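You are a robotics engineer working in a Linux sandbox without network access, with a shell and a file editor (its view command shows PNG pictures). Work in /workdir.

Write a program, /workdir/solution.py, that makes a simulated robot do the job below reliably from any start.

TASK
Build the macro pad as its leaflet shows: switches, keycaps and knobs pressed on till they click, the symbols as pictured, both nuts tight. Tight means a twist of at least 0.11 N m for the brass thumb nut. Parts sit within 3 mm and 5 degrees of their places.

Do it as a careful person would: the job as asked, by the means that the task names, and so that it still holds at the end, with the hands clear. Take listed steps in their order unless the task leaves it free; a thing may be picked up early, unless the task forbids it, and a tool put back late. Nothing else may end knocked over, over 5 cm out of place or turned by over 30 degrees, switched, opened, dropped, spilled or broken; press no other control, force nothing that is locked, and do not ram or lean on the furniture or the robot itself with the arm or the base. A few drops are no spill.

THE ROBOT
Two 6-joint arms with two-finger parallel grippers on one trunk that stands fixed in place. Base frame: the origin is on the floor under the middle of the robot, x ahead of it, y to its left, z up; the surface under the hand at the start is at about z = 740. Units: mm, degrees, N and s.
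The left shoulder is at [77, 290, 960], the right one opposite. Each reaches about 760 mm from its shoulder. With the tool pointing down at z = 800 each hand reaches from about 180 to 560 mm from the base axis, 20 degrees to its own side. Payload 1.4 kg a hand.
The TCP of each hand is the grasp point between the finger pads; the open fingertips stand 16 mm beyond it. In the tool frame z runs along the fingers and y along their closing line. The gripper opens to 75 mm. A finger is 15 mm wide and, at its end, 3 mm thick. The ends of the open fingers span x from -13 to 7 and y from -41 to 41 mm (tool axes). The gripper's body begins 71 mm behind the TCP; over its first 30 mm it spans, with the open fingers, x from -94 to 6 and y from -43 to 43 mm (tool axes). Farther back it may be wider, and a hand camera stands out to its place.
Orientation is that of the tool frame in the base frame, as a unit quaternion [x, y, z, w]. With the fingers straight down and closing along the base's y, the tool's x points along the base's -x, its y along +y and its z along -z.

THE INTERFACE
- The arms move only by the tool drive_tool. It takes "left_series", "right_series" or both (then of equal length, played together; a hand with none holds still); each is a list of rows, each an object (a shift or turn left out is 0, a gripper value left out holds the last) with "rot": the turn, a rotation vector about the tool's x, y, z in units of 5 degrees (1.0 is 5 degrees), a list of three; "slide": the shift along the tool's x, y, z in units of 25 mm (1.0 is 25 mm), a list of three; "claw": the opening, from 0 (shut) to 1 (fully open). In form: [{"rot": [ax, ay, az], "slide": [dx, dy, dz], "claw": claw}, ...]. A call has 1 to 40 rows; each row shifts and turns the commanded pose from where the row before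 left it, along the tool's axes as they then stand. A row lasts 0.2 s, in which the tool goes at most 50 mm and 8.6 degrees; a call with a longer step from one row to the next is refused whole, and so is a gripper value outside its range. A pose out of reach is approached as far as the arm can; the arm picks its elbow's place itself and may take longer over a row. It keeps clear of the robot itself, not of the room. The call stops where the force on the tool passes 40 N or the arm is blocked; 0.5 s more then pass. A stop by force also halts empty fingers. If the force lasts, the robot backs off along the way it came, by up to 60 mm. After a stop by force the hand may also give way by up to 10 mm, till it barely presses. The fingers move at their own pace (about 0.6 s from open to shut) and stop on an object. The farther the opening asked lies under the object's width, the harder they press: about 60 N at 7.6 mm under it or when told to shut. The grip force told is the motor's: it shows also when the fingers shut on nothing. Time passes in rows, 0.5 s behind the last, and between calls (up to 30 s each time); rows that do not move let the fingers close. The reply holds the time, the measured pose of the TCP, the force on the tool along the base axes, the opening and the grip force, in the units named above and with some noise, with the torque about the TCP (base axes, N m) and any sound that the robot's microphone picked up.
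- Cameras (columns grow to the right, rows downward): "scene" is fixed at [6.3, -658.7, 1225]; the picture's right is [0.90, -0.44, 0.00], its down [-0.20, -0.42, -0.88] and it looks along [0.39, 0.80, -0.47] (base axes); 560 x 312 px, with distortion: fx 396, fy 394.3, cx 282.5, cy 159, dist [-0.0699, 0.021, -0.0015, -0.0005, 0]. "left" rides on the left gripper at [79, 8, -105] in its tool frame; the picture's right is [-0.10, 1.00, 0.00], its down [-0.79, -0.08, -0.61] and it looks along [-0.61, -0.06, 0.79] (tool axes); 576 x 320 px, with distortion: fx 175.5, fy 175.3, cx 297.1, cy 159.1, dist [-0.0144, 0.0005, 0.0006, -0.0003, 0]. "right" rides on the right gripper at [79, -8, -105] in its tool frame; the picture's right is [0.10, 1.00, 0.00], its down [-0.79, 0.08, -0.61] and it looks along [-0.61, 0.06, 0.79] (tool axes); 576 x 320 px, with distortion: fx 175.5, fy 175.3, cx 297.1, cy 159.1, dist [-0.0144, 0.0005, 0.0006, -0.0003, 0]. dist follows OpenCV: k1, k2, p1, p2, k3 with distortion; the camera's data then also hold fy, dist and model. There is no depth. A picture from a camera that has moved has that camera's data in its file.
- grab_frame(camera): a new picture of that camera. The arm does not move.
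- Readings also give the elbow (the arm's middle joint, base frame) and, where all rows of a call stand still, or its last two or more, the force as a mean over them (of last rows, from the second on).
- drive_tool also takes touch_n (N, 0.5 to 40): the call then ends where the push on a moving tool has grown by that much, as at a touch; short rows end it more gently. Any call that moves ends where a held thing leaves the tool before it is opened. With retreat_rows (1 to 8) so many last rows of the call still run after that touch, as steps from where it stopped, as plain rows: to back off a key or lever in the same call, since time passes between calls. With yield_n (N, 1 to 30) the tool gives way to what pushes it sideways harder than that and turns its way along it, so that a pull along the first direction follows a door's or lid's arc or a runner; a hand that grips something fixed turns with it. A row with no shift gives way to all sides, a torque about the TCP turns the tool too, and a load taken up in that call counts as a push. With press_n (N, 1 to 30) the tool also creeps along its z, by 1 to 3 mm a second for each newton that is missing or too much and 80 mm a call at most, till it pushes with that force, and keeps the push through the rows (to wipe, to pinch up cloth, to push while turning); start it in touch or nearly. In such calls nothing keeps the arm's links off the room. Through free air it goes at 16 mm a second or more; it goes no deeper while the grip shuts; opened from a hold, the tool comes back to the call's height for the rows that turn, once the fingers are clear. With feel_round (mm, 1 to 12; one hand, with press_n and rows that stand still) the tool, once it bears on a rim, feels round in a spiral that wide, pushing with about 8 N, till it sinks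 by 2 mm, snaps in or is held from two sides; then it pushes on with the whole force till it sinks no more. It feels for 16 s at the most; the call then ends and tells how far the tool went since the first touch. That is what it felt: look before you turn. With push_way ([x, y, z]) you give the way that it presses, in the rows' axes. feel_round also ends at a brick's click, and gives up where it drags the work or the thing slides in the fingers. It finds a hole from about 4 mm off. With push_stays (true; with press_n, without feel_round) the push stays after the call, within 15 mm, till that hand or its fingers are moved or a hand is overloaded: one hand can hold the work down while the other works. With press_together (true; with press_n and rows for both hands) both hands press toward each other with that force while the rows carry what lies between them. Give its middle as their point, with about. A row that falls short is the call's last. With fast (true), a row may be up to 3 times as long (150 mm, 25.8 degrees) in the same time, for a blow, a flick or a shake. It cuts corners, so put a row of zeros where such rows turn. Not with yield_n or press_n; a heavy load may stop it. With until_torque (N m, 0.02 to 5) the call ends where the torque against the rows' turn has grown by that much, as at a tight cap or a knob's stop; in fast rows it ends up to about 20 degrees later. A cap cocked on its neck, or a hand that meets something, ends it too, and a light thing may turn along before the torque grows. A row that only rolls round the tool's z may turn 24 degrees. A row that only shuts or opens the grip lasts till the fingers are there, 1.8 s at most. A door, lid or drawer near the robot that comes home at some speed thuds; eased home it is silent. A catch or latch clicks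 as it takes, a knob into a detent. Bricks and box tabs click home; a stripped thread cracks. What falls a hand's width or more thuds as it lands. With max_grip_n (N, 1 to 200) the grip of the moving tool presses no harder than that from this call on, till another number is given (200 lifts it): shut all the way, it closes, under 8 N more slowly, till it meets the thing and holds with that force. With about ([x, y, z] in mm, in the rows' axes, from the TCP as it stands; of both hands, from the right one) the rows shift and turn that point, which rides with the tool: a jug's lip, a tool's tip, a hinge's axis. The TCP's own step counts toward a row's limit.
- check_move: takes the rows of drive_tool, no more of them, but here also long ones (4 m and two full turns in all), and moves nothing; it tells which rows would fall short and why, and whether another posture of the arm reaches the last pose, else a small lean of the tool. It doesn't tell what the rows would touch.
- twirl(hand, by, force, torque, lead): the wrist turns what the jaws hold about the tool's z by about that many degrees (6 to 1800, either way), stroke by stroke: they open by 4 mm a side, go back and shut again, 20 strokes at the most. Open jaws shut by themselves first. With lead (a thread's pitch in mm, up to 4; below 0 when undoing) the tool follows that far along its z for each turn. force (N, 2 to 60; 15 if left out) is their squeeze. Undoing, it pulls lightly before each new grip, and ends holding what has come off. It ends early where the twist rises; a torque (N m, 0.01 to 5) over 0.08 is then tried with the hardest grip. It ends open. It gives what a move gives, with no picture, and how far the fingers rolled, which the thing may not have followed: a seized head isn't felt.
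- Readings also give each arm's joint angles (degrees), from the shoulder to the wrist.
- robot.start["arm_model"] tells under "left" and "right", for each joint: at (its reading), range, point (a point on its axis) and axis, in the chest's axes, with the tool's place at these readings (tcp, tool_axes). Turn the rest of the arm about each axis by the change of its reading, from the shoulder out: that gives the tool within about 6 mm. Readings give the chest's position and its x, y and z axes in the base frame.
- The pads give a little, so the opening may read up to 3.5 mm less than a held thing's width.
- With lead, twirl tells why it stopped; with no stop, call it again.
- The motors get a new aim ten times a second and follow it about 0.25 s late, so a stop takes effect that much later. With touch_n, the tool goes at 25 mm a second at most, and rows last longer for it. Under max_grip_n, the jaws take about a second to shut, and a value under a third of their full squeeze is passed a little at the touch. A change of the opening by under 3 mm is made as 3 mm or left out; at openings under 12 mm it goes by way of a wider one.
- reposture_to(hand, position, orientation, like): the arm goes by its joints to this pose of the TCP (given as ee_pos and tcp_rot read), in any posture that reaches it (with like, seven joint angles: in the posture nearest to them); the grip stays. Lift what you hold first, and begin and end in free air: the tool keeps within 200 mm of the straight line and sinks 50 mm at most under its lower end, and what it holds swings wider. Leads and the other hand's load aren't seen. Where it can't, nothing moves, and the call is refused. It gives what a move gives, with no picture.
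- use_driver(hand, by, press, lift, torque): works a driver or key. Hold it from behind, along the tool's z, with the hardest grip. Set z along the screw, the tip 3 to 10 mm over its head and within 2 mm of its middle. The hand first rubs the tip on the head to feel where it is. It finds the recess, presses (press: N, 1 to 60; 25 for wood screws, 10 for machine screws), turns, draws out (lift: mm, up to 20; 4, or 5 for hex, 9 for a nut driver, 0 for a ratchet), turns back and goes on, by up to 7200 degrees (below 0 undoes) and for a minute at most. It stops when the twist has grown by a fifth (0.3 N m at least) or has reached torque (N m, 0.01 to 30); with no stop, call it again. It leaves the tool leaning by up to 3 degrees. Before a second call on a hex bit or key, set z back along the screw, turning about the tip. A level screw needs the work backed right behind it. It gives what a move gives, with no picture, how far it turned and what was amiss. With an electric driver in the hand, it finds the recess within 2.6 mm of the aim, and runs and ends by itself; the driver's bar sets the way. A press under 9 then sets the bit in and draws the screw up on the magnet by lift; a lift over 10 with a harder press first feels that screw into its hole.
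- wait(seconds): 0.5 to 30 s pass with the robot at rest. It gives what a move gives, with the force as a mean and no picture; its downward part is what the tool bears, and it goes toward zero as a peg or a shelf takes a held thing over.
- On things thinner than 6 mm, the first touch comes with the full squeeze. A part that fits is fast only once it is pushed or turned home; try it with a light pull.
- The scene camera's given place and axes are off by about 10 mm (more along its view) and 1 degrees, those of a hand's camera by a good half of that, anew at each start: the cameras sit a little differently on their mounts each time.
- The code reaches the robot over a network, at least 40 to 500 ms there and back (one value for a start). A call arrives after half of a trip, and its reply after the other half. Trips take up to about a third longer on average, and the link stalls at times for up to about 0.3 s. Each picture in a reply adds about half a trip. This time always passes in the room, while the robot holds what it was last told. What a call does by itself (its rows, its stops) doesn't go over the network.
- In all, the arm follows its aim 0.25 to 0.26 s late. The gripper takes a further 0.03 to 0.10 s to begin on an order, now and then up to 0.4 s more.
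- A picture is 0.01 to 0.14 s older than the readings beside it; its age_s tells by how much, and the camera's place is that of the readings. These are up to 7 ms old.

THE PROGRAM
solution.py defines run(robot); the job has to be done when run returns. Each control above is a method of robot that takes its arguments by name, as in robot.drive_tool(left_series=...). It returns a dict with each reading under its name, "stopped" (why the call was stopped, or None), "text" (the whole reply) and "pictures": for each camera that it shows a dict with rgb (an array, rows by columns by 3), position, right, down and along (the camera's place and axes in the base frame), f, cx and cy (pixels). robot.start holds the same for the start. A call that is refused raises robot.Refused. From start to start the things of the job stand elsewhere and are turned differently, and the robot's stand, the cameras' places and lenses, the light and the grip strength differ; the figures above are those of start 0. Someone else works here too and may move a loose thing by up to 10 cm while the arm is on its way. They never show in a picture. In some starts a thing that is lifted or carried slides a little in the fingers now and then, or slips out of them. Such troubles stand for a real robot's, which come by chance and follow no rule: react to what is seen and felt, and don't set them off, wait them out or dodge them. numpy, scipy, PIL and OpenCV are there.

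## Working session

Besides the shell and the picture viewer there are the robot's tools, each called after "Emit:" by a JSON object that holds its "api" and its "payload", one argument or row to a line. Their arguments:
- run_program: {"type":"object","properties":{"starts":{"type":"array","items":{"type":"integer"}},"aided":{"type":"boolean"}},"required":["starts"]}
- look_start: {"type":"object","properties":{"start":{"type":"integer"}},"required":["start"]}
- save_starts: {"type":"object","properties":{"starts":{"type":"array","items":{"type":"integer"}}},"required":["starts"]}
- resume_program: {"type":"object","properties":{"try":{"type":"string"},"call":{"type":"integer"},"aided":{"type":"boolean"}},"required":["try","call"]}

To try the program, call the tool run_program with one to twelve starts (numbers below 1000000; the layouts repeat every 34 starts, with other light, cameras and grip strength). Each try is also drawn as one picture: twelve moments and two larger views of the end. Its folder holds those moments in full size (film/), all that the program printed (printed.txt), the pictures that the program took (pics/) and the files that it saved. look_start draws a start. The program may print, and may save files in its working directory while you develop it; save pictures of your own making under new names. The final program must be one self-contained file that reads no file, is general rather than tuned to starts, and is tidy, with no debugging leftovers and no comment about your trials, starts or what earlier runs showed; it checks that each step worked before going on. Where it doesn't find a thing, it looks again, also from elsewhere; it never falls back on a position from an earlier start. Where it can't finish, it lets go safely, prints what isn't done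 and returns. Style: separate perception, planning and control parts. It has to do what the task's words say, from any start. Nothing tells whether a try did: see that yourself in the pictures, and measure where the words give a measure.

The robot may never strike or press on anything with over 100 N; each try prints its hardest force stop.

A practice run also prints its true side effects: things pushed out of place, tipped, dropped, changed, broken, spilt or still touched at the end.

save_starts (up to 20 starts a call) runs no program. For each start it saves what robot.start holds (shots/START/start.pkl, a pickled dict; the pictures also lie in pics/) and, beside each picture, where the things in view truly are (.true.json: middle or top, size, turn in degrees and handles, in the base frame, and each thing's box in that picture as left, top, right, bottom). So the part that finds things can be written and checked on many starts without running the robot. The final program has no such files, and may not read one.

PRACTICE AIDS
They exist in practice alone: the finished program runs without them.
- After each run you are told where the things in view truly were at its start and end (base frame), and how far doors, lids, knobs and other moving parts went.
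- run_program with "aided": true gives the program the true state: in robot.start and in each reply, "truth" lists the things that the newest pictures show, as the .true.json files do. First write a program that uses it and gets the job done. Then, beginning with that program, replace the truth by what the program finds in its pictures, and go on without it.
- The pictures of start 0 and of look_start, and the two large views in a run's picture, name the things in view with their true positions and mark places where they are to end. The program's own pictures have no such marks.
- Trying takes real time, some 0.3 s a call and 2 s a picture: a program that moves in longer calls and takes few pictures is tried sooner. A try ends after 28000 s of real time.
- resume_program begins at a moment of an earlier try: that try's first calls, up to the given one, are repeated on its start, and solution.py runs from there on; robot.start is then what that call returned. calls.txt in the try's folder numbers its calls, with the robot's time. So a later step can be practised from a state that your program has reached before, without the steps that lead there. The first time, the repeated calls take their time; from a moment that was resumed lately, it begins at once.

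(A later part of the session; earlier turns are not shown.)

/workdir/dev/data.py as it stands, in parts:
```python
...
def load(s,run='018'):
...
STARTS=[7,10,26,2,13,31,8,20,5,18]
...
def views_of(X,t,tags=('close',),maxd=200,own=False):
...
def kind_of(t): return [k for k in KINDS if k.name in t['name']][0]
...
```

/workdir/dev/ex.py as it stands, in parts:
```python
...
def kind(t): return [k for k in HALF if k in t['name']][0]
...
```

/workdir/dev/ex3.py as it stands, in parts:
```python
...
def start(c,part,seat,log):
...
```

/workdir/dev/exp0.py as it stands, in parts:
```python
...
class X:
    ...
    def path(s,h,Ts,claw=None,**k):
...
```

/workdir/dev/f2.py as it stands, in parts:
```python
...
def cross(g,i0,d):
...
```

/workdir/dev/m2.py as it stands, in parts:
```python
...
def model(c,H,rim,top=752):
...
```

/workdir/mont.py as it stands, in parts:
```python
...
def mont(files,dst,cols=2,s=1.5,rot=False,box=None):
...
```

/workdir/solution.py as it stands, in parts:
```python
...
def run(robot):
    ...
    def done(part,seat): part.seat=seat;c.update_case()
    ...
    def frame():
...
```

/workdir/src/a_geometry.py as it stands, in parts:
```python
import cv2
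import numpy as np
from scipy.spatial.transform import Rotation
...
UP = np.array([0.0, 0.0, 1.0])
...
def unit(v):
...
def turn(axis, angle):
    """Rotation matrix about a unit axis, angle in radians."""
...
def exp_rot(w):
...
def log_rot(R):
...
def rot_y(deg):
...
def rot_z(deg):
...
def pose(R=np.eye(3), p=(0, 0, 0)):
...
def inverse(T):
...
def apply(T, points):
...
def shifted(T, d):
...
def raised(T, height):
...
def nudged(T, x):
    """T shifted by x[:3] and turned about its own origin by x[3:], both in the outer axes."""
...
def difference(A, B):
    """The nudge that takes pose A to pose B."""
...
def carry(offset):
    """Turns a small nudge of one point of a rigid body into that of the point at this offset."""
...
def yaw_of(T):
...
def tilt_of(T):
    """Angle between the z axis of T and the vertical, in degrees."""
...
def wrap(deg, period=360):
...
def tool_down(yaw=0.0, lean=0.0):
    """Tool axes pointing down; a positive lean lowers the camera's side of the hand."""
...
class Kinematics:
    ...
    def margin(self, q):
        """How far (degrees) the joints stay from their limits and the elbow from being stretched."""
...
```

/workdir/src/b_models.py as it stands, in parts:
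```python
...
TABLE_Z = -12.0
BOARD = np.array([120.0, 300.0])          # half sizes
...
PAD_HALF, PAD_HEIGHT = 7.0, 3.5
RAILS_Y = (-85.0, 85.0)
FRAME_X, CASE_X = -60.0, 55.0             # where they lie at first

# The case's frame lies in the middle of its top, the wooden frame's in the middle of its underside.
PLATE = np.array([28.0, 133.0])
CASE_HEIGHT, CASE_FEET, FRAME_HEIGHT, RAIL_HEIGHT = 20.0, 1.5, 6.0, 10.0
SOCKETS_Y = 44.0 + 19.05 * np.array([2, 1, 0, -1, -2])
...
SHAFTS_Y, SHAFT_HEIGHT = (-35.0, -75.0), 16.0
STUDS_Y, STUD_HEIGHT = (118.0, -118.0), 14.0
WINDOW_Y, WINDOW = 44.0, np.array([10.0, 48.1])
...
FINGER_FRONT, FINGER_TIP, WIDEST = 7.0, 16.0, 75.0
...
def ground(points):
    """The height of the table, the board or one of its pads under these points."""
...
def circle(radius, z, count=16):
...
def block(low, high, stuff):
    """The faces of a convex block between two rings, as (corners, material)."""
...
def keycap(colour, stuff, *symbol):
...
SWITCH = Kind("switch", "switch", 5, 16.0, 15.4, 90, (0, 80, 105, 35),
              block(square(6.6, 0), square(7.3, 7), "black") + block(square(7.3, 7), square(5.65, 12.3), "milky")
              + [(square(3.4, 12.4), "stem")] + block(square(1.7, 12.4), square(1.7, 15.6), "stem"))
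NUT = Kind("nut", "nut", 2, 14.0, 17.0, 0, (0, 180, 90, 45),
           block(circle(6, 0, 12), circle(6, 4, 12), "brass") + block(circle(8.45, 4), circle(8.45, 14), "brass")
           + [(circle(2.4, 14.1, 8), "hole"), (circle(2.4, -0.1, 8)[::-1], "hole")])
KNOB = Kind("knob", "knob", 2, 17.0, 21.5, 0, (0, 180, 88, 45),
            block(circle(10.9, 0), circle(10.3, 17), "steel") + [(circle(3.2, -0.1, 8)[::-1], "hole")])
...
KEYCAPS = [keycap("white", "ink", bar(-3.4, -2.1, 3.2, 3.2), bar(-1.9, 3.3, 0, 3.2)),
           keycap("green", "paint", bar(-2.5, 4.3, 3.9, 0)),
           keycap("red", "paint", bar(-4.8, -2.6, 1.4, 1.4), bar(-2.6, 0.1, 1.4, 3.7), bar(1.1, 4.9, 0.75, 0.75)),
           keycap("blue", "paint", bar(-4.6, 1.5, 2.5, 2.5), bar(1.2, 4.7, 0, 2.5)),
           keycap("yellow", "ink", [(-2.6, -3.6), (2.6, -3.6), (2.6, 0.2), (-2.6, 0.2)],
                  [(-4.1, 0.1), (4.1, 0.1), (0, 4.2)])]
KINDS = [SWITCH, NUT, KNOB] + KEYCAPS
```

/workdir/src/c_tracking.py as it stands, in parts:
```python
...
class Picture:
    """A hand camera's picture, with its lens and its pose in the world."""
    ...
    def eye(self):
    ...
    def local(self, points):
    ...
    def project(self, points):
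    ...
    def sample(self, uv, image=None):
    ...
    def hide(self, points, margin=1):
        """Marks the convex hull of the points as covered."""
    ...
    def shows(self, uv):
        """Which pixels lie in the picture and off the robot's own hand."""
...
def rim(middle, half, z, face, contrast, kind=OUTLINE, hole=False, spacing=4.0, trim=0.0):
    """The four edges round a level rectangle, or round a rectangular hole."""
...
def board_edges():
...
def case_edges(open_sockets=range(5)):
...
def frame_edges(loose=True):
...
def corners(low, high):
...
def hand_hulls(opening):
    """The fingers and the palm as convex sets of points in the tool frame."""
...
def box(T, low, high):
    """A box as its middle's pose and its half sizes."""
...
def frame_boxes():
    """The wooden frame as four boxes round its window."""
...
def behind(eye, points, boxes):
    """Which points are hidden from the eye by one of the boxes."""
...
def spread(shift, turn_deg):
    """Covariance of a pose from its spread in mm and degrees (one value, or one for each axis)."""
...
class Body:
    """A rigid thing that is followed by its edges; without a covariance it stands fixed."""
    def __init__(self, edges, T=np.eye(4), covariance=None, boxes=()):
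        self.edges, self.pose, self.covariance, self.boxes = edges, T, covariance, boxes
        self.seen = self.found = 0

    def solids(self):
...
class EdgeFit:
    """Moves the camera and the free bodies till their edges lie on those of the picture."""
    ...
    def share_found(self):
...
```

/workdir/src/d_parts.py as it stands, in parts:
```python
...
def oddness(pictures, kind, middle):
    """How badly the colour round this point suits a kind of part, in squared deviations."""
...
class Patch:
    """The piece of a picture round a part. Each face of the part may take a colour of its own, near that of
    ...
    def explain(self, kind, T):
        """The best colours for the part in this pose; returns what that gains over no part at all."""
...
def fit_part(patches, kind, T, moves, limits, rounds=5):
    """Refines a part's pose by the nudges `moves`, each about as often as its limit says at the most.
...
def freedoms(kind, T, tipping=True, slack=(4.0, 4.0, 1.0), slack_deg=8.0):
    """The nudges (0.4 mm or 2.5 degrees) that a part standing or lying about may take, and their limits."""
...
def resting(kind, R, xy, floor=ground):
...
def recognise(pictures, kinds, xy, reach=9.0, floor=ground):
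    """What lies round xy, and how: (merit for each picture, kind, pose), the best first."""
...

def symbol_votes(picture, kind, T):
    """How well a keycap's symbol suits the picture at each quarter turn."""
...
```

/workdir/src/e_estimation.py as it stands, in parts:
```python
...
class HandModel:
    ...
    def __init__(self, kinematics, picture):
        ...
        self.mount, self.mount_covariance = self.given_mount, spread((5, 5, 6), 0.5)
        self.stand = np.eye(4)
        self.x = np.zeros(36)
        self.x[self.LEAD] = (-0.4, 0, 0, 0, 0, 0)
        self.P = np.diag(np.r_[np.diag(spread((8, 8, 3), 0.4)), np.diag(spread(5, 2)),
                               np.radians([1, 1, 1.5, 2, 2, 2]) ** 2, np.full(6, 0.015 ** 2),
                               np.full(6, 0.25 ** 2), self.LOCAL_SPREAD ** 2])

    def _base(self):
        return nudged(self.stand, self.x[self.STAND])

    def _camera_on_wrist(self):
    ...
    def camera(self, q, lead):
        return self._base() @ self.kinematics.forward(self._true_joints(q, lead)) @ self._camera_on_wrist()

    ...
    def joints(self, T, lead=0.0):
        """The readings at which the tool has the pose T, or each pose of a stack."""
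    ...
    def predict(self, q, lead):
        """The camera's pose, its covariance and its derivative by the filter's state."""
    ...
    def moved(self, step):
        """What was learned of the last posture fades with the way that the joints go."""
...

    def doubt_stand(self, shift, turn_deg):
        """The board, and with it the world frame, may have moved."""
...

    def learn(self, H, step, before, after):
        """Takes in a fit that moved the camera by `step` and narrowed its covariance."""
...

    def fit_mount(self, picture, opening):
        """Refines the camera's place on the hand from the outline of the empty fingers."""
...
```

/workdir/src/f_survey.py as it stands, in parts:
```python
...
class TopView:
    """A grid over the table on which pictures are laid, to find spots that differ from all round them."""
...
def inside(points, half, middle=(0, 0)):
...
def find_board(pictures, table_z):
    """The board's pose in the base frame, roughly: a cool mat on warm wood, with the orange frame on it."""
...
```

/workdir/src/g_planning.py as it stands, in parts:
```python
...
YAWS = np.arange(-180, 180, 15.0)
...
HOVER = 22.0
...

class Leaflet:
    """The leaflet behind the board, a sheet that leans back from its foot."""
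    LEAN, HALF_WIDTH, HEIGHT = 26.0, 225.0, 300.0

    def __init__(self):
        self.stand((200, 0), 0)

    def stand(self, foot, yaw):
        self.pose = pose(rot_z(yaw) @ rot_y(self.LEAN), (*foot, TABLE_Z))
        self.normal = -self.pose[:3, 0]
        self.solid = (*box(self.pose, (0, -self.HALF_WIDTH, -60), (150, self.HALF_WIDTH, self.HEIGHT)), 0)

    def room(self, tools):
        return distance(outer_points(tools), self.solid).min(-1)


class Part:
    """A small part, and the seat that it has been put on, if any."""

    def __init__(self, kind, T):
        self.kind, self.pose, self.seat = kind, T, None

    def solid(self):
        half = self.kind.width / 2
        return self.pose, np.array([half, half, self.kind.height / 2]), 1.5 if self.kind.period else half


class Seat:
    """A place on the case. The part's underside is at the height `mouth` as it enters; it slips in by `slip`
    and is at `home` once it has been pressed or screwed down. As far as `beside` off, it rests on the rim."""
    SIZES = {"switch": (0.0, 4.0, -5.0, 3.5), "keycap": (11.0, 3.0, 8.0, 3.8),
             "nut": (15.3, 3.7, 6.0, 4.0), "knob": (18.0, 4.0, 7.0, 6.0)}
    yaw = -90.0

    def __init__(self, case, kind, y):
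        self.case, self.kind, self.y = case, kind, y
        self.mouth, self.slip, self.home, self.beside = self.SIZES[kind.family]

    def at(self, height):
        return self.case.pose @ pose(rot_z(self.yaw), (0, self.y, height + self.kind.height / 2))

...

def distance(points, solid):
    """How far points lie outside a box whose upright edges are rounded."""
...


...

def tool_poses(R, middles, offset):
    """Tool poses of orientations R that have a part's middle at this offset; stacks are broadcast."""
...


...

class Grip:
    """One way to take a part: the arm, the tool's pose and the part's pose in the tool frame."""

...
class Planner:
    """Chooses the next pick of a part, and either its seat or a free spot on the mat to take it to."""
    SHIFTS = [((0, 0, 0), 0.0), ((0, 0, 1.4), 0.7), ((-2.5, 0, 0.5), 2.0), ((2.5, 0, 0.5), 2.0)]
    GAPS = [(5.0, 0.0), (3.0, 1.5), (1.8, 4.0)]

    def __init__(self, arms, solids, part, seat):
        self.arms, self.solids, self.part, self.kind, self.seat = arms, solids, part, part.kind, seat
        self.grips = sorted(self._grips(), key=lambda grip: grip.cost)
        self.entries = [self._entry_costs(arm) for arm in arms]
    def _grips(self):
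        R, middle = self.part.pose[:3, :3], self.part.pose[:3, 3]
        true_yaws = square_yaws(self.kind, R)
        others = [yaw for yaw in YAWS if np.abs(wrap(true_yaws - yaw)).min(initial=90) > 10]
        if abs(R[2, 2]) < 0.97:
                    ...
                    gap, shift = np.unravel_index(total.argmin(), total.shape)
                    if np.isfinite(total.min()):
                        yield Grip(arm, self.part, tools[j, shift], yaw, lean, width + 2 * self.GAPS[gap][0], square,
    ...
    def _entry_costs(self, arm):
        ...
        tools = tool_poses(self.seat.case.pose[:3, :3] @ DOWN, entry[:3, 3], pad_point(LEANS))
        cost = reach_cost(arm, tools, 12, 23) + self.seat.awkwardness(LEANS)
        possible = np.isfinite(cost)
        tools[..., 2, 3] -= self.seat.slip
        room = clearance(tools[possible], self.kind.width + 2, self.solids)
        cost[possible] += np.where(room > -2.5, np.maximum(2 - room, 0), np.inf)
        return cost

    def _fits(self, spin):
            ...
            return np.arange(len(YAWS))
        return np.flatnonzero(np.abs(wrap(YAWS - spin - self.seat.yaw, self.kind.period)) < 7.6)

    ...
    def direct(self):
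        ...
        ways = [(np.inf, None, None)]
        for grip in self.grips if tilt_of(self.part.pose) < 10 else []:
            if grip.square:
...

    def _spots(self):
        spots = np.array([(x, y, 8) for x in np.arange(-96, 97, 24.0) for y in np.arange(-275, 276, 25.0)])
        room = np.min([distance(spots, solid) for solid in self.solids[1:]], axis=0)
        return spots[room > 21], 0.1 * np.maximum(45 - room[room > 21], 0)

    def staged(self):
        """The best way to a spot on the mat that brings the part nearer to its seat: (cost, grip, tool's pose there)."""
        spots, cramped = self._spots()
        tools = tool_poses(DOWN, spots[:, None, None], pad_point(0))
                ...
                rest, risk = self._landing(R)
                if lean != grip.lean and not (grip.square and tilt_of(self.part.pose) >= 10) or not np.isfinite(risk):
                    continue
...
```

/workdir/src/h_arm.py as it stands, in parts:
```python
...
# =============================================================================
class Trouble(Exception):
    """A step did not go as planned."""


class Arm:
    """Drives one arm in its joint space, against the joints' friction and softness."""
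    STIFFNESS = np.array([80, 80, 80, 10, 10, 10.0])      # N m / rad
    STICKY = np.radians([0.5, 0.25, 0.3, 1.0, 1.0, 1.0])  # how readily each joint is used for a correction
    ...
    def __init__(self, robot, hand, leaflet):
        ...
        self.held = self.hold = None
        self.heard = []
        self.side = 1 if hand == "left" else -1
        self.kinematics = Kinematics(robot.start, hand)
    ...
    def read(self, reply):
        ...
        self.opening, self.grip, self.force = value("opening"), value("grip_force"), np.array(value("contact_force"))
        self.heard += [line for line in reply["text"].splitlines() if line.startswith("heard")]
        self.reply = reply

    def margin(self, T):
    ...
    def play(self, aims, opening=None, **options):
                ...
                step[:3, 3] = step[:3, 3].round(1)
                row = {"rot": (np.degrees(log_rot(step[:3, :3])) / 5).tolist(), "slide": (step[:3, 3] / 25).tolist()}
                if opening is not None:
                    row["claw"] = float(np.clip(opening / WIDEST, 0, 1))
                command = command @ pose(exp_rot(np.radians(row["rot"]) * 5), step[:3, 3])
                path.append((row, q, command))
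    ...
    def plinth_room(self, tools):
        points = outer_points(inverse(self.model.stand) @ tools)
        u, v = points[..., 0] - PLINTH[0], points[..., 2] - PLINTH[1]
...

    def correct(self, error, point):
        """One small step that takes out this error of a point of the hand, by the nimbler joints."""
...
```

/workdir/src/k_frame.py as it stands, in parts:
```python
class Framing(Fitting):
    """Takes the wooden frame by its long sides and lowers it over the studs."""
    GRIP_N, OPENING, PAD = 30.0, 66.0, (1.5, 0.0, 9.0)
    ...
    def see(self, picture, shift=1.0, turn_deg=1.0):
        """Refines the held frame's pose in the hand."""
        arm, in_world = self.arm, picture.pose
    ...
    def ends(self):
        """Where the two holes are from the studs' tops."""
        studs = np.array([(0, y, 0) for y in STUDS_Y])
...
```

```bash
cd /workdir; python3 - <<'E'
import re
p='src/f_survey.py';s=open(p).read()
s+='''

def find_leaflet(pictures):
    """The leaflet's foot and yaw, from the edges where its pale paper meets the warm wood."""
    width = LEAFLET[0]
    border = np.array([(0, y, 0, 0, 0, -1) for y in np.linspace(10 - width, width - 10, 24)]
                      + [(0, side * width, z, 0, side, 0) for side in (-1, 1) for z in np.linspace(10, 90, 9)])
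    grid = np.array(np.meshgrid(range(-9, 10), range(-9, 10), np.arange(-5, 6) * 0.35)).reshape(3, -1).T
    best = np.array([BOARD[0] + 110, 0, 0])
    for step in (9, 2):
        trials = best + step * grid
        axes = Rotation.from_euler("ZY", np.c_[trials[:, 2], 0 * trials[:, 2] + LEAFLET_LEAN], degrees=True).as_matrix()
        feet = np.c_[trials[:, :2], 0 * trials[:, 2] + TABLE_Z][:, None]
        inner, outer = ((border[:, :3] + side * (1 + step) * border[:, 3:]) @ axes.transpose(0, 2, 1) + feet
                        for side in (-1, 1))
        score = np.zeros(len(trials))
        for picture in pictures:
            warmth = cv2.GaussianBlur(np.log((picture.rgb[..., 0] + 6) / (picture.rgb[..., 2] + 6)), (0, 0), 1)
            a, b = picture.project(inner), picture.project(outer)
            change = picture.sample(np.clip(b, -9, 999), warmth) - picture.sample(np.clip(a, -9, 999), warmth)
            score += (np.clip(change, -0.1, 0.3) * picture.shows(a) * picture.shows(b)).sum(1)
        best = trials[score.argmax()]
    return best[:2], best[2]
'''
open(p,'w').write(s)
p='src/b_models.py';s=open(p).read()
s=s.replace('''FRAME_X, CASE_X = -60.0, 55.0             # where they lie at first
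''','''FRAME_X, CASE_X = -60.0, 55.0             # where the kit's board carries them
LEAFLET, LEAFLET_LEAN = (210.0, 230.0), 26.0   # half its width and its height; degrees from the vertical
''')
open(p,'w').write(s)
E
cat > dev/lf.py <<'E'
from data import *
ims=[]
for s in STARTS:
    X=load(s);P=[d['pic'] for d in X['D'] if d['tag']=='survey' and d['located']]
    P=[p for p in P if p.eye[0]>-60 and (p.pose[:3,2]@[1,0,0])>.3][:8]
    t0=time.process_time();f,y=find_leaflet(P);print(s,len(P),f,y,round(time.process_time()-t0,1))
    T=pose(rot_z(y)@rot_y(26),(*f,-12));p=max(P,key=lambda p:p.pose[0,2]-abs(p.eye[1])/500);im=p.rgb[...,::-1].astype(np.uint8).copy()
    for u in p.project(apply(T,[(0,v,0) for v in range(-210,211,10)]+[(0,v,z) for v in (-210,210) for z in range(0,231,10)])): cv2.circle(im,tuple(np.clip(u,-99,999).astype(int)),1,(255,0,255),-1)
    ims.append(im)
mont(ims[:6],'/workdir/v/a.png',3,.9)
E
cd dev; python3 lf.py; grep -o "LEAF=.*" det.py | cut -c1-200
```

```text
7 6 [230.  12.] -4.9 0.5
10 6 [217. -24.] 7.699999999999999 0.5
26 6 [232.  22.] 0.0 0.5
2 6 [230. -15.] 5.25 0.5
13 6 [216. -30.] 2.45 0.5
31 6 [232.   9.] 0.0 0.5
8 6 [227.  -2.] 3.15 0.5
20 6 [234.  -6.] -8.75 0.4
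5 6 [223.  33.] -3.8499999999999996 0.3
18 4 [230. -26.] -1.75 0.3
LEAF={7:(225,11,-4.3),10:(215,-24,7.9),26:(229,22,0),2:(226,-15,5),13:(215,-31,2.7),31:(230,9,0),8:(223,-3,3.5),20:(234,-5,-8.9),5:(222,30,-3),18:(228,-24,-1.4)}
```

View /workdir/v/a.png

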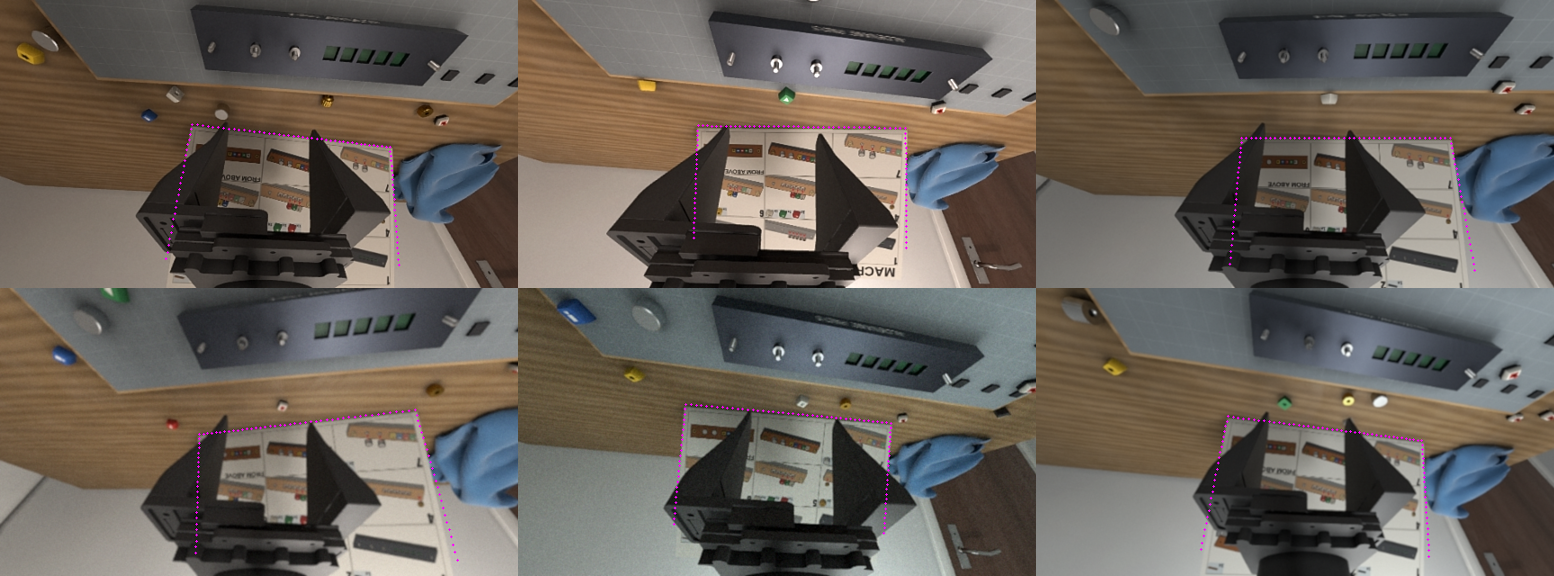

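```bash
cd /workdir; sed -i 's/^LEAFLET, LEAFLET_LEAN = (210.0, 230.0), 26.0 /LEAFLET, LEAFLET_LEAN = (210.0, 297.0), 26.0 /' src/b_models.py
cat > dev/sy.py <<'E'
from data import *
from multiprocessing import Pool
R=pickle.load(open('/tmp/rec.pkl','rb')) if os.path.exists('/tmp/rec.pkl') else None
def votes2(p,k,T):
    P=Patch(p,T[:3,3]);mv=np.c_[.4*np.eye(3)[:2],np.zeros((2,3))]
    return np.array([fit_part([P],k,T@pose(rot_z(90*q)),mv,np.array([2.,2.]),3)[0] for q in range(4)])
def one(s):
    X=load(s);out=[]
    for t in X['parts']:
        k=kind_of(t)
        if k.family!='keycap' or t['tilt']: continue
        V=views_of(X,t)
        if not V: continue
        T=resting(k,rot_z(t['yaw']),t['p']);g,T=fit_part([Patch(p,T[:3,3]) for p in V[:3]],k,T,*freedoms(k,T,False))
        for p in V:
            a=symbol_votes(p,k,T);b=votes2(p,k,T)
            Tq=fit_part([Patch(p,T[:3,3])],k,T,np.c_[.4*np.eye(3)[:2],np.zeros((2,3))],np.array([2.,2.]),3)[1]
            g=np.linspace(-8,8,65);pts=apply(Tq,np.dstack([*np.meshgrid(g,-g),np.full((65,65),6.)]));im=p.sample(p.project(pts));im=im/np.quantile(im.mean(2),.7)
            out.append((s,k.name,a[0]-a[1:].max(),b[0]-b[1:].max(),int(b[1:].argmax()+1),np.linalg.norm(p.eye-T[:3,3]),im))
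    return out
O=sum(Pool(2).map(one,STARTS),[]);ims=[]
for k in KEYCAPS:
    Q=[o for o in O if o[1]==k.name]
    print(k.name,len(Q),np.percentile([o[2] for o in Q],[0,10,50]),np.percentile([o[3] for o in Q],[0,10,50]))
    if k.name[0] in 'yw': print([(o[0],round(o[3]),o[4],round(o[5])) for o in Q])
    ims.append(cv2.resize(np.clip(np.mean([o[6] for o in Q],0)*150,0,255).astype(np.uint8)[...,::-1],None,fx=4,fy=4,interpolation=cv2.INTER_CUBIC))
mont(ims,'/workdir/v/a.png',5,1)
E
cd dev; time python3 sy.py
```

```text
white keycap 22 [-120.38  -68.53   46.01] [ 0.88 27.92 57.7 ]
[(10, 110, 2, 156), (10, 17, 2, 159), (10, 28, 2, 164), (10, 41, 2, 164), (10, 62, 2, 159), (2, 55, 2, 162), (2, 36, 2, 168), (13, 28, 2, 164), (31, 66, 2, 153), (31, 38, 2, 186), (31, 300, 2, 162), (8, 86, 2, 149), (8, 66, 2, 160), (8, 69, 2, 161), (8, 60, 2, 187), (20, 67, 2, 165), (20, 53, 2, 171), (20, 261, 2, 168), (20, 48, 2, 181), (20, 246, 1, 177), (5, 50, 2, 169), (5, 1, 3, 182)]
green keycap 20 [-6.39 -0.18 95.39] [-4.17 33.31 95.53]
red keycap 15 [ 63.42  77.6  109.6 ] [ 72.77  74.42 120.35]
blue keycap 34 [ 5.49 42.11 85.17] [ 2.25 46.97 84.19]
yellow keycap 38 [ 4.69 13.94 30.77] [12.03 16.38 29.76]
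[(7, 32, 2, 161), (7, 23, 3, 165), (7, 30, 1, 166), (7, 66, 3, 159), (7, 16, 3, 197), (26, 17, 2, 156), (26, 32, 2, 162), (26, 17, 1, 162), (26, 26, 3, 189), (2, 16, 2, 162), (2, 20, 2, 168), (2, 32, 2, 169), (13, 21, 2, 196), (13, 32, 2, 161), (13, 26, 2, 172), (13, 14, 3, 169), (31, 19, 2, 170), (31, 20, 2, 181), (31, 12, 3, 173), (31, 23, 2, 196), (8, 98, 2, 177), (8, 26, 3, 173), (8, 123, 1, 146), (8, 40, 2, 150), (8, 54, 1, 159), (8, 45, 1, 161), (20, 68, 2, 160), (20, 102, 1, 188), (20, 26, 2, 160), (20, 30, 3, 168), (20, 15, 1, 180), (5, 50, 3, 151), (5, 49, 2, 156), (5, 29, 2, 162), (5, 97, 1, 166), (18, 34, 3, 161), (18, 36, 2, 170), (18, 20, 3, 168)]
real	0m11.286s
user	0m18.737s
sys	0m0.620s
```

View /workdir/v/a.png

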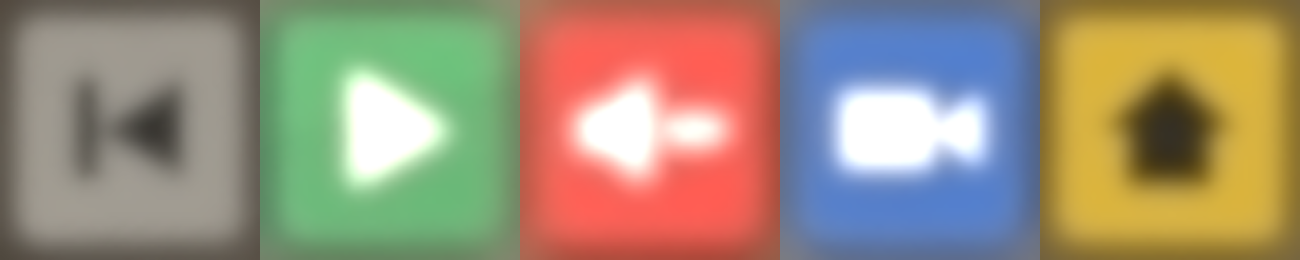

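```bash
cd /workdir; cp -r src /tmp/src_before_job; python3 - <<'E'
def sub(p,a,b,n=1):
    s=open(p).read();assert s.count(a)>=1,(p,a);open(p,'w').write(s.replace(a,b) if n==0 else s.replace(a,b,n))
# ---- parts
s=open('src/d_parts.py').read();i=s.index('def symbol_votes')
s=s[:i]+'''def slid(picture, kind, T, slack=1.0):
    """What a part explains of one picture, and its pose, when it may only slide on the level."""
    moves = np.c_[0.4 * np.eye(3)[:2], np.zeros((2, 3))]
    return fit_part([Patch(picture, T[:3, 3])], kind, T, moves, np.full(2, slack / 0.4), 4)


def symbol_votes(picture, kind, T):
    """How well a keycap's symbol suits the picture at each quarter turn; one picture's say is limited."""
    T = slid(picture, kind, T)[1]
    gains = np.array([slid(picture, kind, T @ pose(rot_z(90 * quarter)))[0] for quarter in range(4)])
    return np.maximum(gains - gains.max(), -40)
'''
open('src/d_parts.py','w').write(s)
# ---- estimation
sub('src/e_estimation.py','''        self.stand = np.eye(4)
        self.x = np.zeros(36)
        self.x[self.LEAD] = (-0.4, 0, 0, 0, 0, 0)
        self.P = np.diag(np.r_[np.diag(spread((8, 8, 3), 0.4)), np.diag(spread(5, 2)),
                               np.radians([1, 1, 1.5, 2, 2, 2]) ** 2, np.full(6, 0.015 ** 2),
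                               np.full(6, 0.25 ** 2), self.LOCAL_SPREAD ** 2])

    def _base(self):
        return nudged(self.stand, self.x[self.STAND])
''','''        self.begin(np.eye(4))

    def begin(self, board):
        """Starts afresh from a rough pose of the board in the base frame."""
        self.stand = inverse(board)
        self.x = np.zeros(36)
        self.x[self.LEAD] = (-0.4, 0, 0, 0, 0, 0)
        self.P = np.diag(np.r_[np.diag(spread((1, 1, 3), 0.3)), np.diag(spread(5, 2)),
                               np.radians([1, 1, 1.5, 2, 2, 2]) ** 2, np.full(6, 0.015 ** 2),
                               np.full(6, 0.25 ** 2), self.LOCAL_SPREAD ** 2])
        H = carry(self.stand[:3, 3])
        self.P[self.STAND, self.STAND] += H @ spread((12, 12, 0), (0, 0, 2)) @ H.T

    @property
    def base(self):
        """The base frame's pose in the world."""
        return nudged(self.stand, self.x[self.STAND])
''')
s=open('src/e_estimation.py').read();i=s.index('    def doubt_stand');j=s.index('    def learn')
s=(s[:i]+s[j:]).replace('self._base()','self.base');open('src/e_estimation.py','w').write(s)
sub('src/h_arm.py','self.model.stand','self.model.base',0)
sub('src/h_arm.py','''        self.heard = []
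''','''        self.clicks, self.parked = 0, False
''')
sub('src/h_arm.py','''        self.heard += [line for line in reply["text"].splitlines() if line.startswith("heard")]
        self.reply = reply
''','''        self.torque = np.array(value("wrist_torque"))
        sounds = [line for line in reply["text"].splitlines() if line.startswith("heard")]
        self.clicks += sum("snap" in line or "click" in line for line in sounds)
        log("reply", self, reply)
''')
sub('src/h_arm.py','''                row = {"rot": (np.degrees(log_rot(step[:3, :3])) / 5).tolist(), "slide": (step[:3, 3] / 25).tolist()}
''','''                rot = (np.degrees(log_rot(step[:3, :3])) / 5).round(2)
                row = {"rot": rot.tolist(), "slide": (step[:3, 3] / 25).tolist()}
''')
sub('src/h_arm.py','''exp_rot(np.radians(row["rot"]) * 5)''','''exp_rot(np.radians(rot) * 5)''')
sub('src/h_arm.py','''class Trouble(Exception):
    """A step did not go as planned."""
''','''class Trouble(Exception):
    """A step did not go as planned."""


class Missing(Trouble):
    """A thing is not where it was, or has left the fingers."""
''')
sub('src/h_arm.py','''    def correct(self, error, point):''','''    def rise(self, height):
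        return self.slide(self.within_reach(raised(self.tool, height)), 5)

    def park(self):
        """Goes out of the other arm's way, high over the table's side."""
        if not self.parked:
            self.travel(self.model.base @ pose(tool_down(20 * self.side), (260, 450 * self.side, 960)))
            self.parked = True

    def correct(self, error, point):''')
E
cat > src/i_cell.py <<'E'


# =============================================================================
# Control: both arms and what is known of the room
# =============================================================================
def planar(shift, turn_deg):
    return spread((shift, shift, 0.01), (0.002, 0.002, turn_deg))


class Cell:
    """Takes pictures and keeps the poses of the hands, the case and the frame up to date."""

    def __init__(self, robot):
        self.robot = robot
        self.leaflet = Leaflet()
        self.arms = [Arm(robot, hand, self.leaflet) for hand in HANDS]
        self.parts = []
        self.framed = False
        self.board = Body(board_edges())
        self.case = Body(case_edges(), pose(p=(CASE_X, 0, CASE_HEIGHT)), planar(1, 0.4),
                         [box(np.eye(4), (*-PLATE, -CASE_HEIGHT), (*PLATE, 0))])
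        self.frame = Body(frame_edges(), pose(p=(FRAME_X, 0, RAIL_HEIGHT)), planar(1, 0.4), frame_boxes())

    def use(self, arm):
        """Makes room for one arm to work."""
        self.arms[1 - self.arms.index(arm)].park()
        arm.parked = False

    def loose(self, kind=None):
        return [part for part in self.parts if not part.seat and kind in (None, part.kind)]

    def forget(self, part):
        self.parts = [other for other in self.parts if other is not part]

    def fixtures(self):
        """The board, then all else but the leaflet and the small parts, as boxes."""
        boxes = [box(np.eye(4), (*-BOARD, TABLE_Z), (*BOARD, 0))]
        boxes += [box(pose(p=(*pad, 0)), (-PAD_HALF, -PAD_HALF, 0), (PAD_HALF, PAD_HALF, PAD_HEIGHT)) for pad in PADS]
        boxes += [box(pose(p=(FRAME_X, y, 0)), (*-RAIL, 0), (*RAIL, RAIL_HEIGHT)) for y in RAILS_Y]
        boxes += [box(self.case.pose, (-4, y - 4, 0), (4, y + 4, SHAFT_HEIGHT)) for y in STUDS_Y + SHAFTS_Y]
        return boxes + self.case.solids()[:1] + [box(self.frame.pose, (*-PLATE, -RAIL_HEIGHT), (*PLATE, FRAME_HEIGHT))]

    def solids(self, but=None):
        """All that a hand could run into, the board first."""
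        return ([(T, half, 0) for T, half in self.fixtures()] + [self.leaflet.solid]
                + [part.solid() for part in self.parts if part is not but])

    def floor(self, points):
        """The height on which a part would lie at these points."""
        height = ground(points)
        level = np.concatenate([np.asarray(points, float)[..., :2], height[..., None]], -1)
        for body, top in ((self.case, 0), (self.frame, FRAME_HEIGHT)):
            over = inside(apply(inverse(body.pose), level), PLATE)
            height = np.where(over, np.maximum(height, body.pose[2, 3] + top), height)
        return height

    def snap(self, arm):
        reply = self.robot.grab_frame(camera=arm.hand)
        log("frame", arm, reply)
        return Picture(reply["pictures"][arm.hand])

    def mask(self, arm, picture):
        picture.pose = arm.model.mount
        for hull in hand_hulls(arm.opening):
            picture.hide(hull)

    def locate(self, arm, picture, widen=0.0):
        """Fits the camera's pose, and those of the case and the frame, to a picture. Tells whether they suit it."""
        predicted, covariance, H = arm.model.predict(arm.q, arm.lead)
        covariance = 2 * covariance + spread(0.5 + widen, 0.15 + widen / 4)
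        bodies = [self.board, self.case] + [self.frame] * (not self.framed and arm.held is not self.frame)
        sigma = np.sqrt(np.diag(covariance) + np.diag(self.case.covariance) * (1, 1, 1, 0, 0, 0))
        reach = np.clip(2.5 * picture.K[0, 0] * (sigma[:3].max() / max(predicted[2, 3], 100) + sigma[3:].max()), 4, 36)
        before, hidden = [body.pose for body in bodies], picture.hidden.copy()
        screens = [part.solid()[:2] for part in self.parts if part is not arm.held]
        if arm.held is self.frame:
            screens.append(box(arm.tool @ arm.hold, (*-PLATE - 1.5, 0), (*PLATE + 1.5, FRAME_HEIGHT)))
        elif arm.held:
            picture.pose = arm.model.mount
            picture.hide(apply(arm.hold, 1.1 * arm.held.kind.points))
        picture.pose = predicted
        fit = EdgeFit(picture, covariance, bodies, screens).run(reach)
        picture.hidden = hidden
        strays = [body for body in bodies[1:] if body.seen > 70 and body.found < 0.25 * body.seen]
        steady = [body for body in bodies if body not in strays]
        suits = sum(body.found for body in steady) > 0.45 * (sum(body.seen for body in steady) + 10)
        log("locate", suits, [(body.found, body.seen) for body in bodies], difference(predicted, picture.pose))
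        for body, T in zip(bodies[1:], before[1:]):
            if suits and body in steady:
                body.covariance = fit.block(body) + planar(0.05, 0.02)
                body.lost &= body.found < 40
            else:
                body.pose, body.lost = T, body.lost or suits
        if suits:
            arm.model.learn(H, difference(predicted, picture.pose), covariance, fit.block(picture))
        else:
            picture.pose = predicted
        self.follow_case()
        return suits

    def look(self, arm):
        picture = self.snap(arm)
        self.mask(arm, picture)
        picture.located = self.locate(arm, picture) or self.board.seen > 40 and self.locate(arm, picture, 5)
        return picture

    def follow_case(self):
        """What is on the case goes with it."""
        if self.framed:
            self.frame.pose = self.case.pose
        for part in self.parts:
            if part.seat:
                part.pose = part.seat.at(part.seat.home)

    def update_case(self):
        """The edges that the case shows, with what has been put on it."""
        filled = [part.seat.y for part in self.parts if part.seat]
        self.case.edges = case_edges([i for i, y in enumerate(SOCKETS_Y) if y not in filled])
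        if self.framed:
            self.case.edges = frame_edges(False)
            self.case.boxes = self.case.boxes[:1] + frame_boxes()
        self.follow_case()

    def doubt_case(self, shift):
        self.case.covariance = self.case.covariance + planar(shift, shift / 2)
E
grep -n "case.edges\|bare" /tmp/src_before_job/*.py | head; git -C /workdir status 2>/dev/null | head -2
```

```text
/tmp/src_before_job/c_tracking.py:117:def case_edges(open_sockets=range(5)):
/tmp/src_before_job/f_survey.py:122:    """The bare case's pose from its darkness, near the last one."""
/tmp/src_before_job/i_cell.py:20:        self.case = Body(case_edges(), pose(p=(55, 0, CASE_HEIGHT)), planar(1, 0.4),
/tmp/src_before_job/i_cell.py:86:        self.case.edges = case_edges([i for i, y in enumerate(SOCKETS_Y) if y not in filled], not self.framed)
/tmp/src_before_job/i_cell.py:88:            self.case.edges = np.vstack([self.case.edges, frame_edges(False)])
```

```bash
cd /workdir; python3 - <<'E'
def sub(p,a,b,n=1):
    s=open(p).read();assert s.count(a)>=1,(p,a);open(p,'w').write(s.replace(a,b) if n==0 else s.replace(a,b,n))
sub('src/c_tracking.py','''        self.seen = self.found = 0
''','''        self.seen, self.found, self.lost = 0, 0, False
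''')
sub('src/b_models.py','''RAILS_Y = (-85.0, 85.0)
''','''RAILS_Y, RAIL = (-85.0, 85.0), np.array([28.0, 7.0])
''')
p='src/g_planning.py';s=open(p).read()
i=s.index('class Leaflet');j=s.index('def distance')
s=s[:i]+'''class Leaflet:
    """The leaflet behind the board, a sheet that leans back from its foot. Till it has been seen,
    it is taken to stand close to the board."""

    def __init__(self):
        self.stand((BOARD[0] + 60, 0), 0)

    def stand(self, foot, yaw):
        width, height = LEAFLET
        self.pose = pose(rot_z(yaw) @ rot_y(LEAFLET_LEAN), (*foot, TABLE_Z))
        self.normal = -self.pose[:3, 0]
        self.sheet = box(self.pose, (-3, -width - 4, 0), (3, width + 4, height))
        self.solid = (*box(self.pose, (-2, -width - 6, -60), (150, width + 6, height + 5)), 0)

    def room(self, tools):
        return distance(outer_points(tools), self.solid).min(-1)


class Part:
    """A small part, and the seat that it has been put on, if any. One that is not `sure` needs a new look."""

    def __init__(self, kind, T):
        self.kind, self.pose, self.seat, self.sure = kind, T, None, True
        self.votes = np.zeros(4)

    @property
    def upright(self):
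        return tilt_of(self.pose) < 10

    def vote(self, picture):
        """Weighs a keycap's symbol in one more picture. Tells whether that turned the keycap."""
        if self.kind.family != "keycap" or not self.upright:
            return False
        self.votes += symbol_votes(picture, self.kind, self.pose)
        best = self.votes.argmax()
        self.pose, self.votes = self.pose @ pose(rot_z(90 * best)), np.roll(self.votes, -best)
        return best != 0

    @property
    def legible(self):
        return self.kind.family != "keycap" or not self.upright or self.votes[0] - self.votes[1:].max() > 45

    def solid(self):
        half = self.kind.width / 2
        return self.pose, np.array([half, half, self.kind.height / 2]), 1.5 if self.kind.period else half


class Seat:
    """A place on the case. The part's underside is at the height `mouth` as it enters and has found its way
    once it is `sunk` lower. The `forces` press it down to `home`; a nut is screwed down instead."""
    SIZES = {"switch": (0.0, 1.5, -6.0, (15,)), "keycap": (9.8, 1.0, 7.0, (14, 22)),
             "nut": (STUD_HEIGHT, 1.7, FRAME_HEIGHT, ()), "knob": (SHAFT_HEIGHT, 0.9, 6.5, (12, 20, 28))}
    YAW = -90.0

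    def __init__(self, case, kind, y):
        self.case, self.kind, self.y = case, kind, y
        self.mouth, self.sunk, self.home, self.forces = self.SIZES[kind.family]

    def at(self, height):
        return self.case.pose @ pose(rot_z(self.YAW), (0, self.y, height + self.kind.height / 2))


'''+s[j:]
s=s.replace('self.seat.yaw','self.seat.YAW').replace('''self.seat.awkwardness(LEANS)''','lean_cost(LEANS)').replace('tools[..., 2, 3] -= self.seat.slip','tools[..., 2, 3] -= 3')
s=s.replace('''def tool_poses(''','''def lean_cost(leans):
    return np.where(leans > 0, leans / 14, -leans / 9)


def tool_poses(''',1)
s=s.replace('''    """Chooses the next pick of a part, and either its seat or a free spot on the mat to take it to."""''','''    """Chooses the next pick of a part, and either its seat or a free spot on the mat to take it to.
    After failures, `whim` adds chance to the costs, so that other ways get their turn."""''')
s=s.replace('''    def __init__(self, arms, solids, part, seat):
        self.arms, self.solids, self.part, self.kind, self.seat = arms, solids, part, part.kind, seat
''','''    def __init__(self, arms, solids, part, seat, whim):
        self.arms, self.solids, self.part, self.kind, self.seat = arms, solids, part, part.kind, seat
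        self.whim = whim
''')
s=s.replace('''        true_yaws = square_yaws(self.kind, R)
''','''        middle = middle + UP * (self.kind is SWITCH and self.part.upright)
        true_yaws = square_yaws(self.kind, R)
''')
s=s.replace('''                                   total.min())''','''                                   total.min() + self.whim())''')
s=s.replace('''np.maximum(2 - room, 0), np.inf)
        return cost
''','''np.maximum(2 - room, 0), np.inf)
        return cost + self.whim(cost.shape)
''')
s=s.replace("for grip in self.grips if tilt_of(self.part.pose) < 10 else []:","for grip in self.grips if self.part.upright else []:")
s=s.replace("not (grip.square and tilt_of(self.part.pose) >= 10) or","(self.part.upright or not grip.square) or")
s=s.replace('''        room = np.min([distance(spots, solid) for solid in self.solids[1:]], axis=0)
''','''        spots = spots[~inside(spots, (90, 160), (CASE_X, 0))]
        room = np.min([distance(spots, solid) for solid in self.solids[1:]], axis=0)
''')
s+='''

SIGHT = rot_y(-23) @ UP                   # the line from the camera that runs clear of the fingers, in tool axes
LOOK_OPENING = 20.0


def best_view(arms, solids, point, distances, others, whim):
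    """The arm and the tool's pose for a picture of the point, from another side than these pictures."""
    ways = []
    for arm in arms:
        for rank, far in enumerate(distances):
            tools = tool_poses(DOWN[:, 2:7].reshape(-1, 3, 3), point, arm.model.mount[:3, 3] + far * SIGHT)
            rays = tools[:, :3, :3] @ SIGHT
            cost = reach_cost(arm, tools, 0) + 2 * rank + 3 * arm.parked + whim(len(tools))
            cost += ((np.degrees(np.arccos(-rays[:, 2])) - 35) / 14) ** 2
            cost += tools[:, :2, 0] @ (np.clip(point[:2], -BOARD + 60, BOARD - 60) - point[:2]) / 60
            for other in others:
                cost += 8 * np.exp(-((rays - unit(point - other.eye)) ** 2).sum(1) / 0.5 ** 2)
            cost += 10 * behind(point - 3 * UP, point - far * rays, [solid[:2] for solid in solids])
            ways += [(value, arm, tool) for value, tool in zip(cost, tools) if np.isfinite(value)]
    for _, arm, tool in sorted(ways, key=lambda way: way[0]):
        if arm.leaflet.room(tool) > 20 and clearance(tool[None], LOOK_OPENING, solids)[0] > 7:
            return arm, tool
    return None, None


def best_grasp(arms, solids, places, yaws, opening, offset, whim):
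    """The cheapest way to have a point of the hand at each of these poses in turn: (cost, arm, yaw, lean)."""
    leans = LEANS[3:8]
    axes = np.array([[tool_down(yaw, lean) for lean in leans] for yaw in yaws])
    tools = np.array([T @ tool_poses(axes, np.zeros(3), offset) for T in places])
    room = room_cost(clearance(tools[0].reshape(-1, 4, 4), opening, solids)).reshape(axes.shape[:2])
    costs = np.array([reach_cost(arm, tools, 15, 23).sum(0) + room + lean_cost(leans) for arm in arms])
    costs += whim(costs.shape)
    arm, yaw, lean = np.unravel_index(costs.argmin(), costs.shape)
    return costs.min(), arms[arm], yaws[yaw], leans[lean]


def nut_tool(middle, yaw, lean):
    """The tool's pose for turning a nut by its knurled rim."""
    return tool_poses(tool_down(yaw, lean), middle + 2 * UP, pad_point(lean) - 1.5 * UP)


def best_stroke(arms, solids, middle):
    """The longest easy stroke round a nut: the arm, the tool's lean and its yaws, clockwise."""
    yaws, ways = np.arange(200, -201, -5.0), []
    for lean in LEANS[3:7]:
        tools = np.array([nut_tool(middle, yaw, lean) for yaw in yaws])
        free = clearance(tools, NUT.width + 9, solids) > 0
        for arm in arms:
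            easy = np.r_[False, free & (arm.margin(tools) > 9) & (arm.plinth_room(tools) > 15), False]
            for first, last in np.flatnonzero(np.diff(easy)).reshape(-1, 2):
                spare = max(0, last - first - (25 if lean else 37)) // 2
                stroke = yaws[first + spare:last - spare]
                ways.append((np.ptp(stroke) - 2 * lean + spare, arm, lean, stroke))
    return max(ways, key=lambda way: way[0], default=(0, None, 0, []))[1:]
'''
open(p,'w').write(s)
E
cat > src/j_scout.py <<'E'


# =============================================================================
# Control: looking for things
# =============================================================================
class Scout:
    """Moves the cameras about to find the board, the leaflet and the parts."""
    TABLE_HEIGHT = 740.0
    SURVEY = [np.array([x, side * y, 0.0]) for side in (1, -1)
              for x, row in ((0, (70, 200, 330)), (-150, (330, 200, 70)), (140, (70, 200, 330))) for y in row]
    FAR, CLOSE = (250, 280, 220), (145, 160, 185)

    def __init__(self, cell, whim):
        self.cell, self.whim = cell, whim
        self.pictures, self.visited = [], []

    def get_bearings(self, data):
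        """Finds the board in pictures from all cameras, then lets each hand learn where it truly is."""
        cell, pictures = self.cell, {name: Picture(entry) for name, entry in data.items()}
        for arm in cell.arms:
            picture = pictures[arm.hand]
            arm.model.fit_mount(picture, arm.opening)
            cell.mask(arm, picture)
            picture.pose = picture.reported
        board = find_board(pictures.values(), self.TABLE_HEIGHT)
        for arm in cell.arms:
            arm.model.begin(board)
        for arm in cell.arms:
            cell.use(arm)
            located = []
            for i in range(7):
                place = (FRAME_X, arm.side * (70 + 40 * (i % 3)), 160 - 60 * min(sum(located), 1) + 5 * i)
                arm.travel(arm.within_reach(pose(tool_down(-30 * arm.side * (i % 3), 20), place)), WIDEST)
                picture = cell.snap(arm)
                arm.model.fit_mount(picture, arm.opening)
                cell.mask(arm, picture)
                located.append(cell.locate(arm, picture) or cell.locate(arm, picture, 6))
                if sum(located) == 3:
                    break
            else:
                raise Trouble(f"the {arm.hand} camera does not find the board")
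        cell.leaflet.stand(*find_leaflet(self.views([(BOARD[0] + 40, y, 0) for y in (-150, -20, 150)], (300, 330))))

    def view(self, point, distances, others=()):
        """A new picture of the point, or None where no camera gets there."""
        cell = self.cell
        arm, tool = best_view(cell.arms, cell.solids(), np.array(point, float), distances, others, self.whim)
        if arm is None:
            return None
        cell.use(arm)
        arm.travel(tool, LOOK_OPENING)
        self.pictures.append(cell.look(arm))
        return self.pictures[-1]

    def views(self, points, distances):
        return [picture for picture in (self.view(point, distances) for point in points) if picture]

    def close_views(self, point):
        """Those of the pictures at hand that show the point well, each from another side."""
        views, screens = [], self.cell.fixtures()
        for picture in sorted(self.pictures, key=lambda picture: np.linalg.norm(picture.eye - point)):
            ray = picture.eye - point
            good = np.linalg.norm(ray) < 180 and unit(ray)[2] > 0.55 and picture.local(point)[2] > 80
            if (good and picture.shows(picture.project(point + corners([-12] * 3, [12] * 3))[None]).all()
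                    and not behind(picture.eye, point[None] - 3 * UP, screens)[0]
                    and all(unit(ray) @ unit(view.eye - point) < 0.93 for view in views)):
                views.append(picture)
        return views[:3]

    def inspect(self, xy, kinds=KINDS, reach=9.0):
        """Looks closely at a spot. Returns the part that lies there, if it is a new one."""
        cell = self.cell
        point = np.r_[xy[:2], cell.floor(xy) + 8]
        views = self.close_views(point)
        while len(views) < 3:
            picture = self.view(point, self.CLOSE, views)
            if picture is None:
                break
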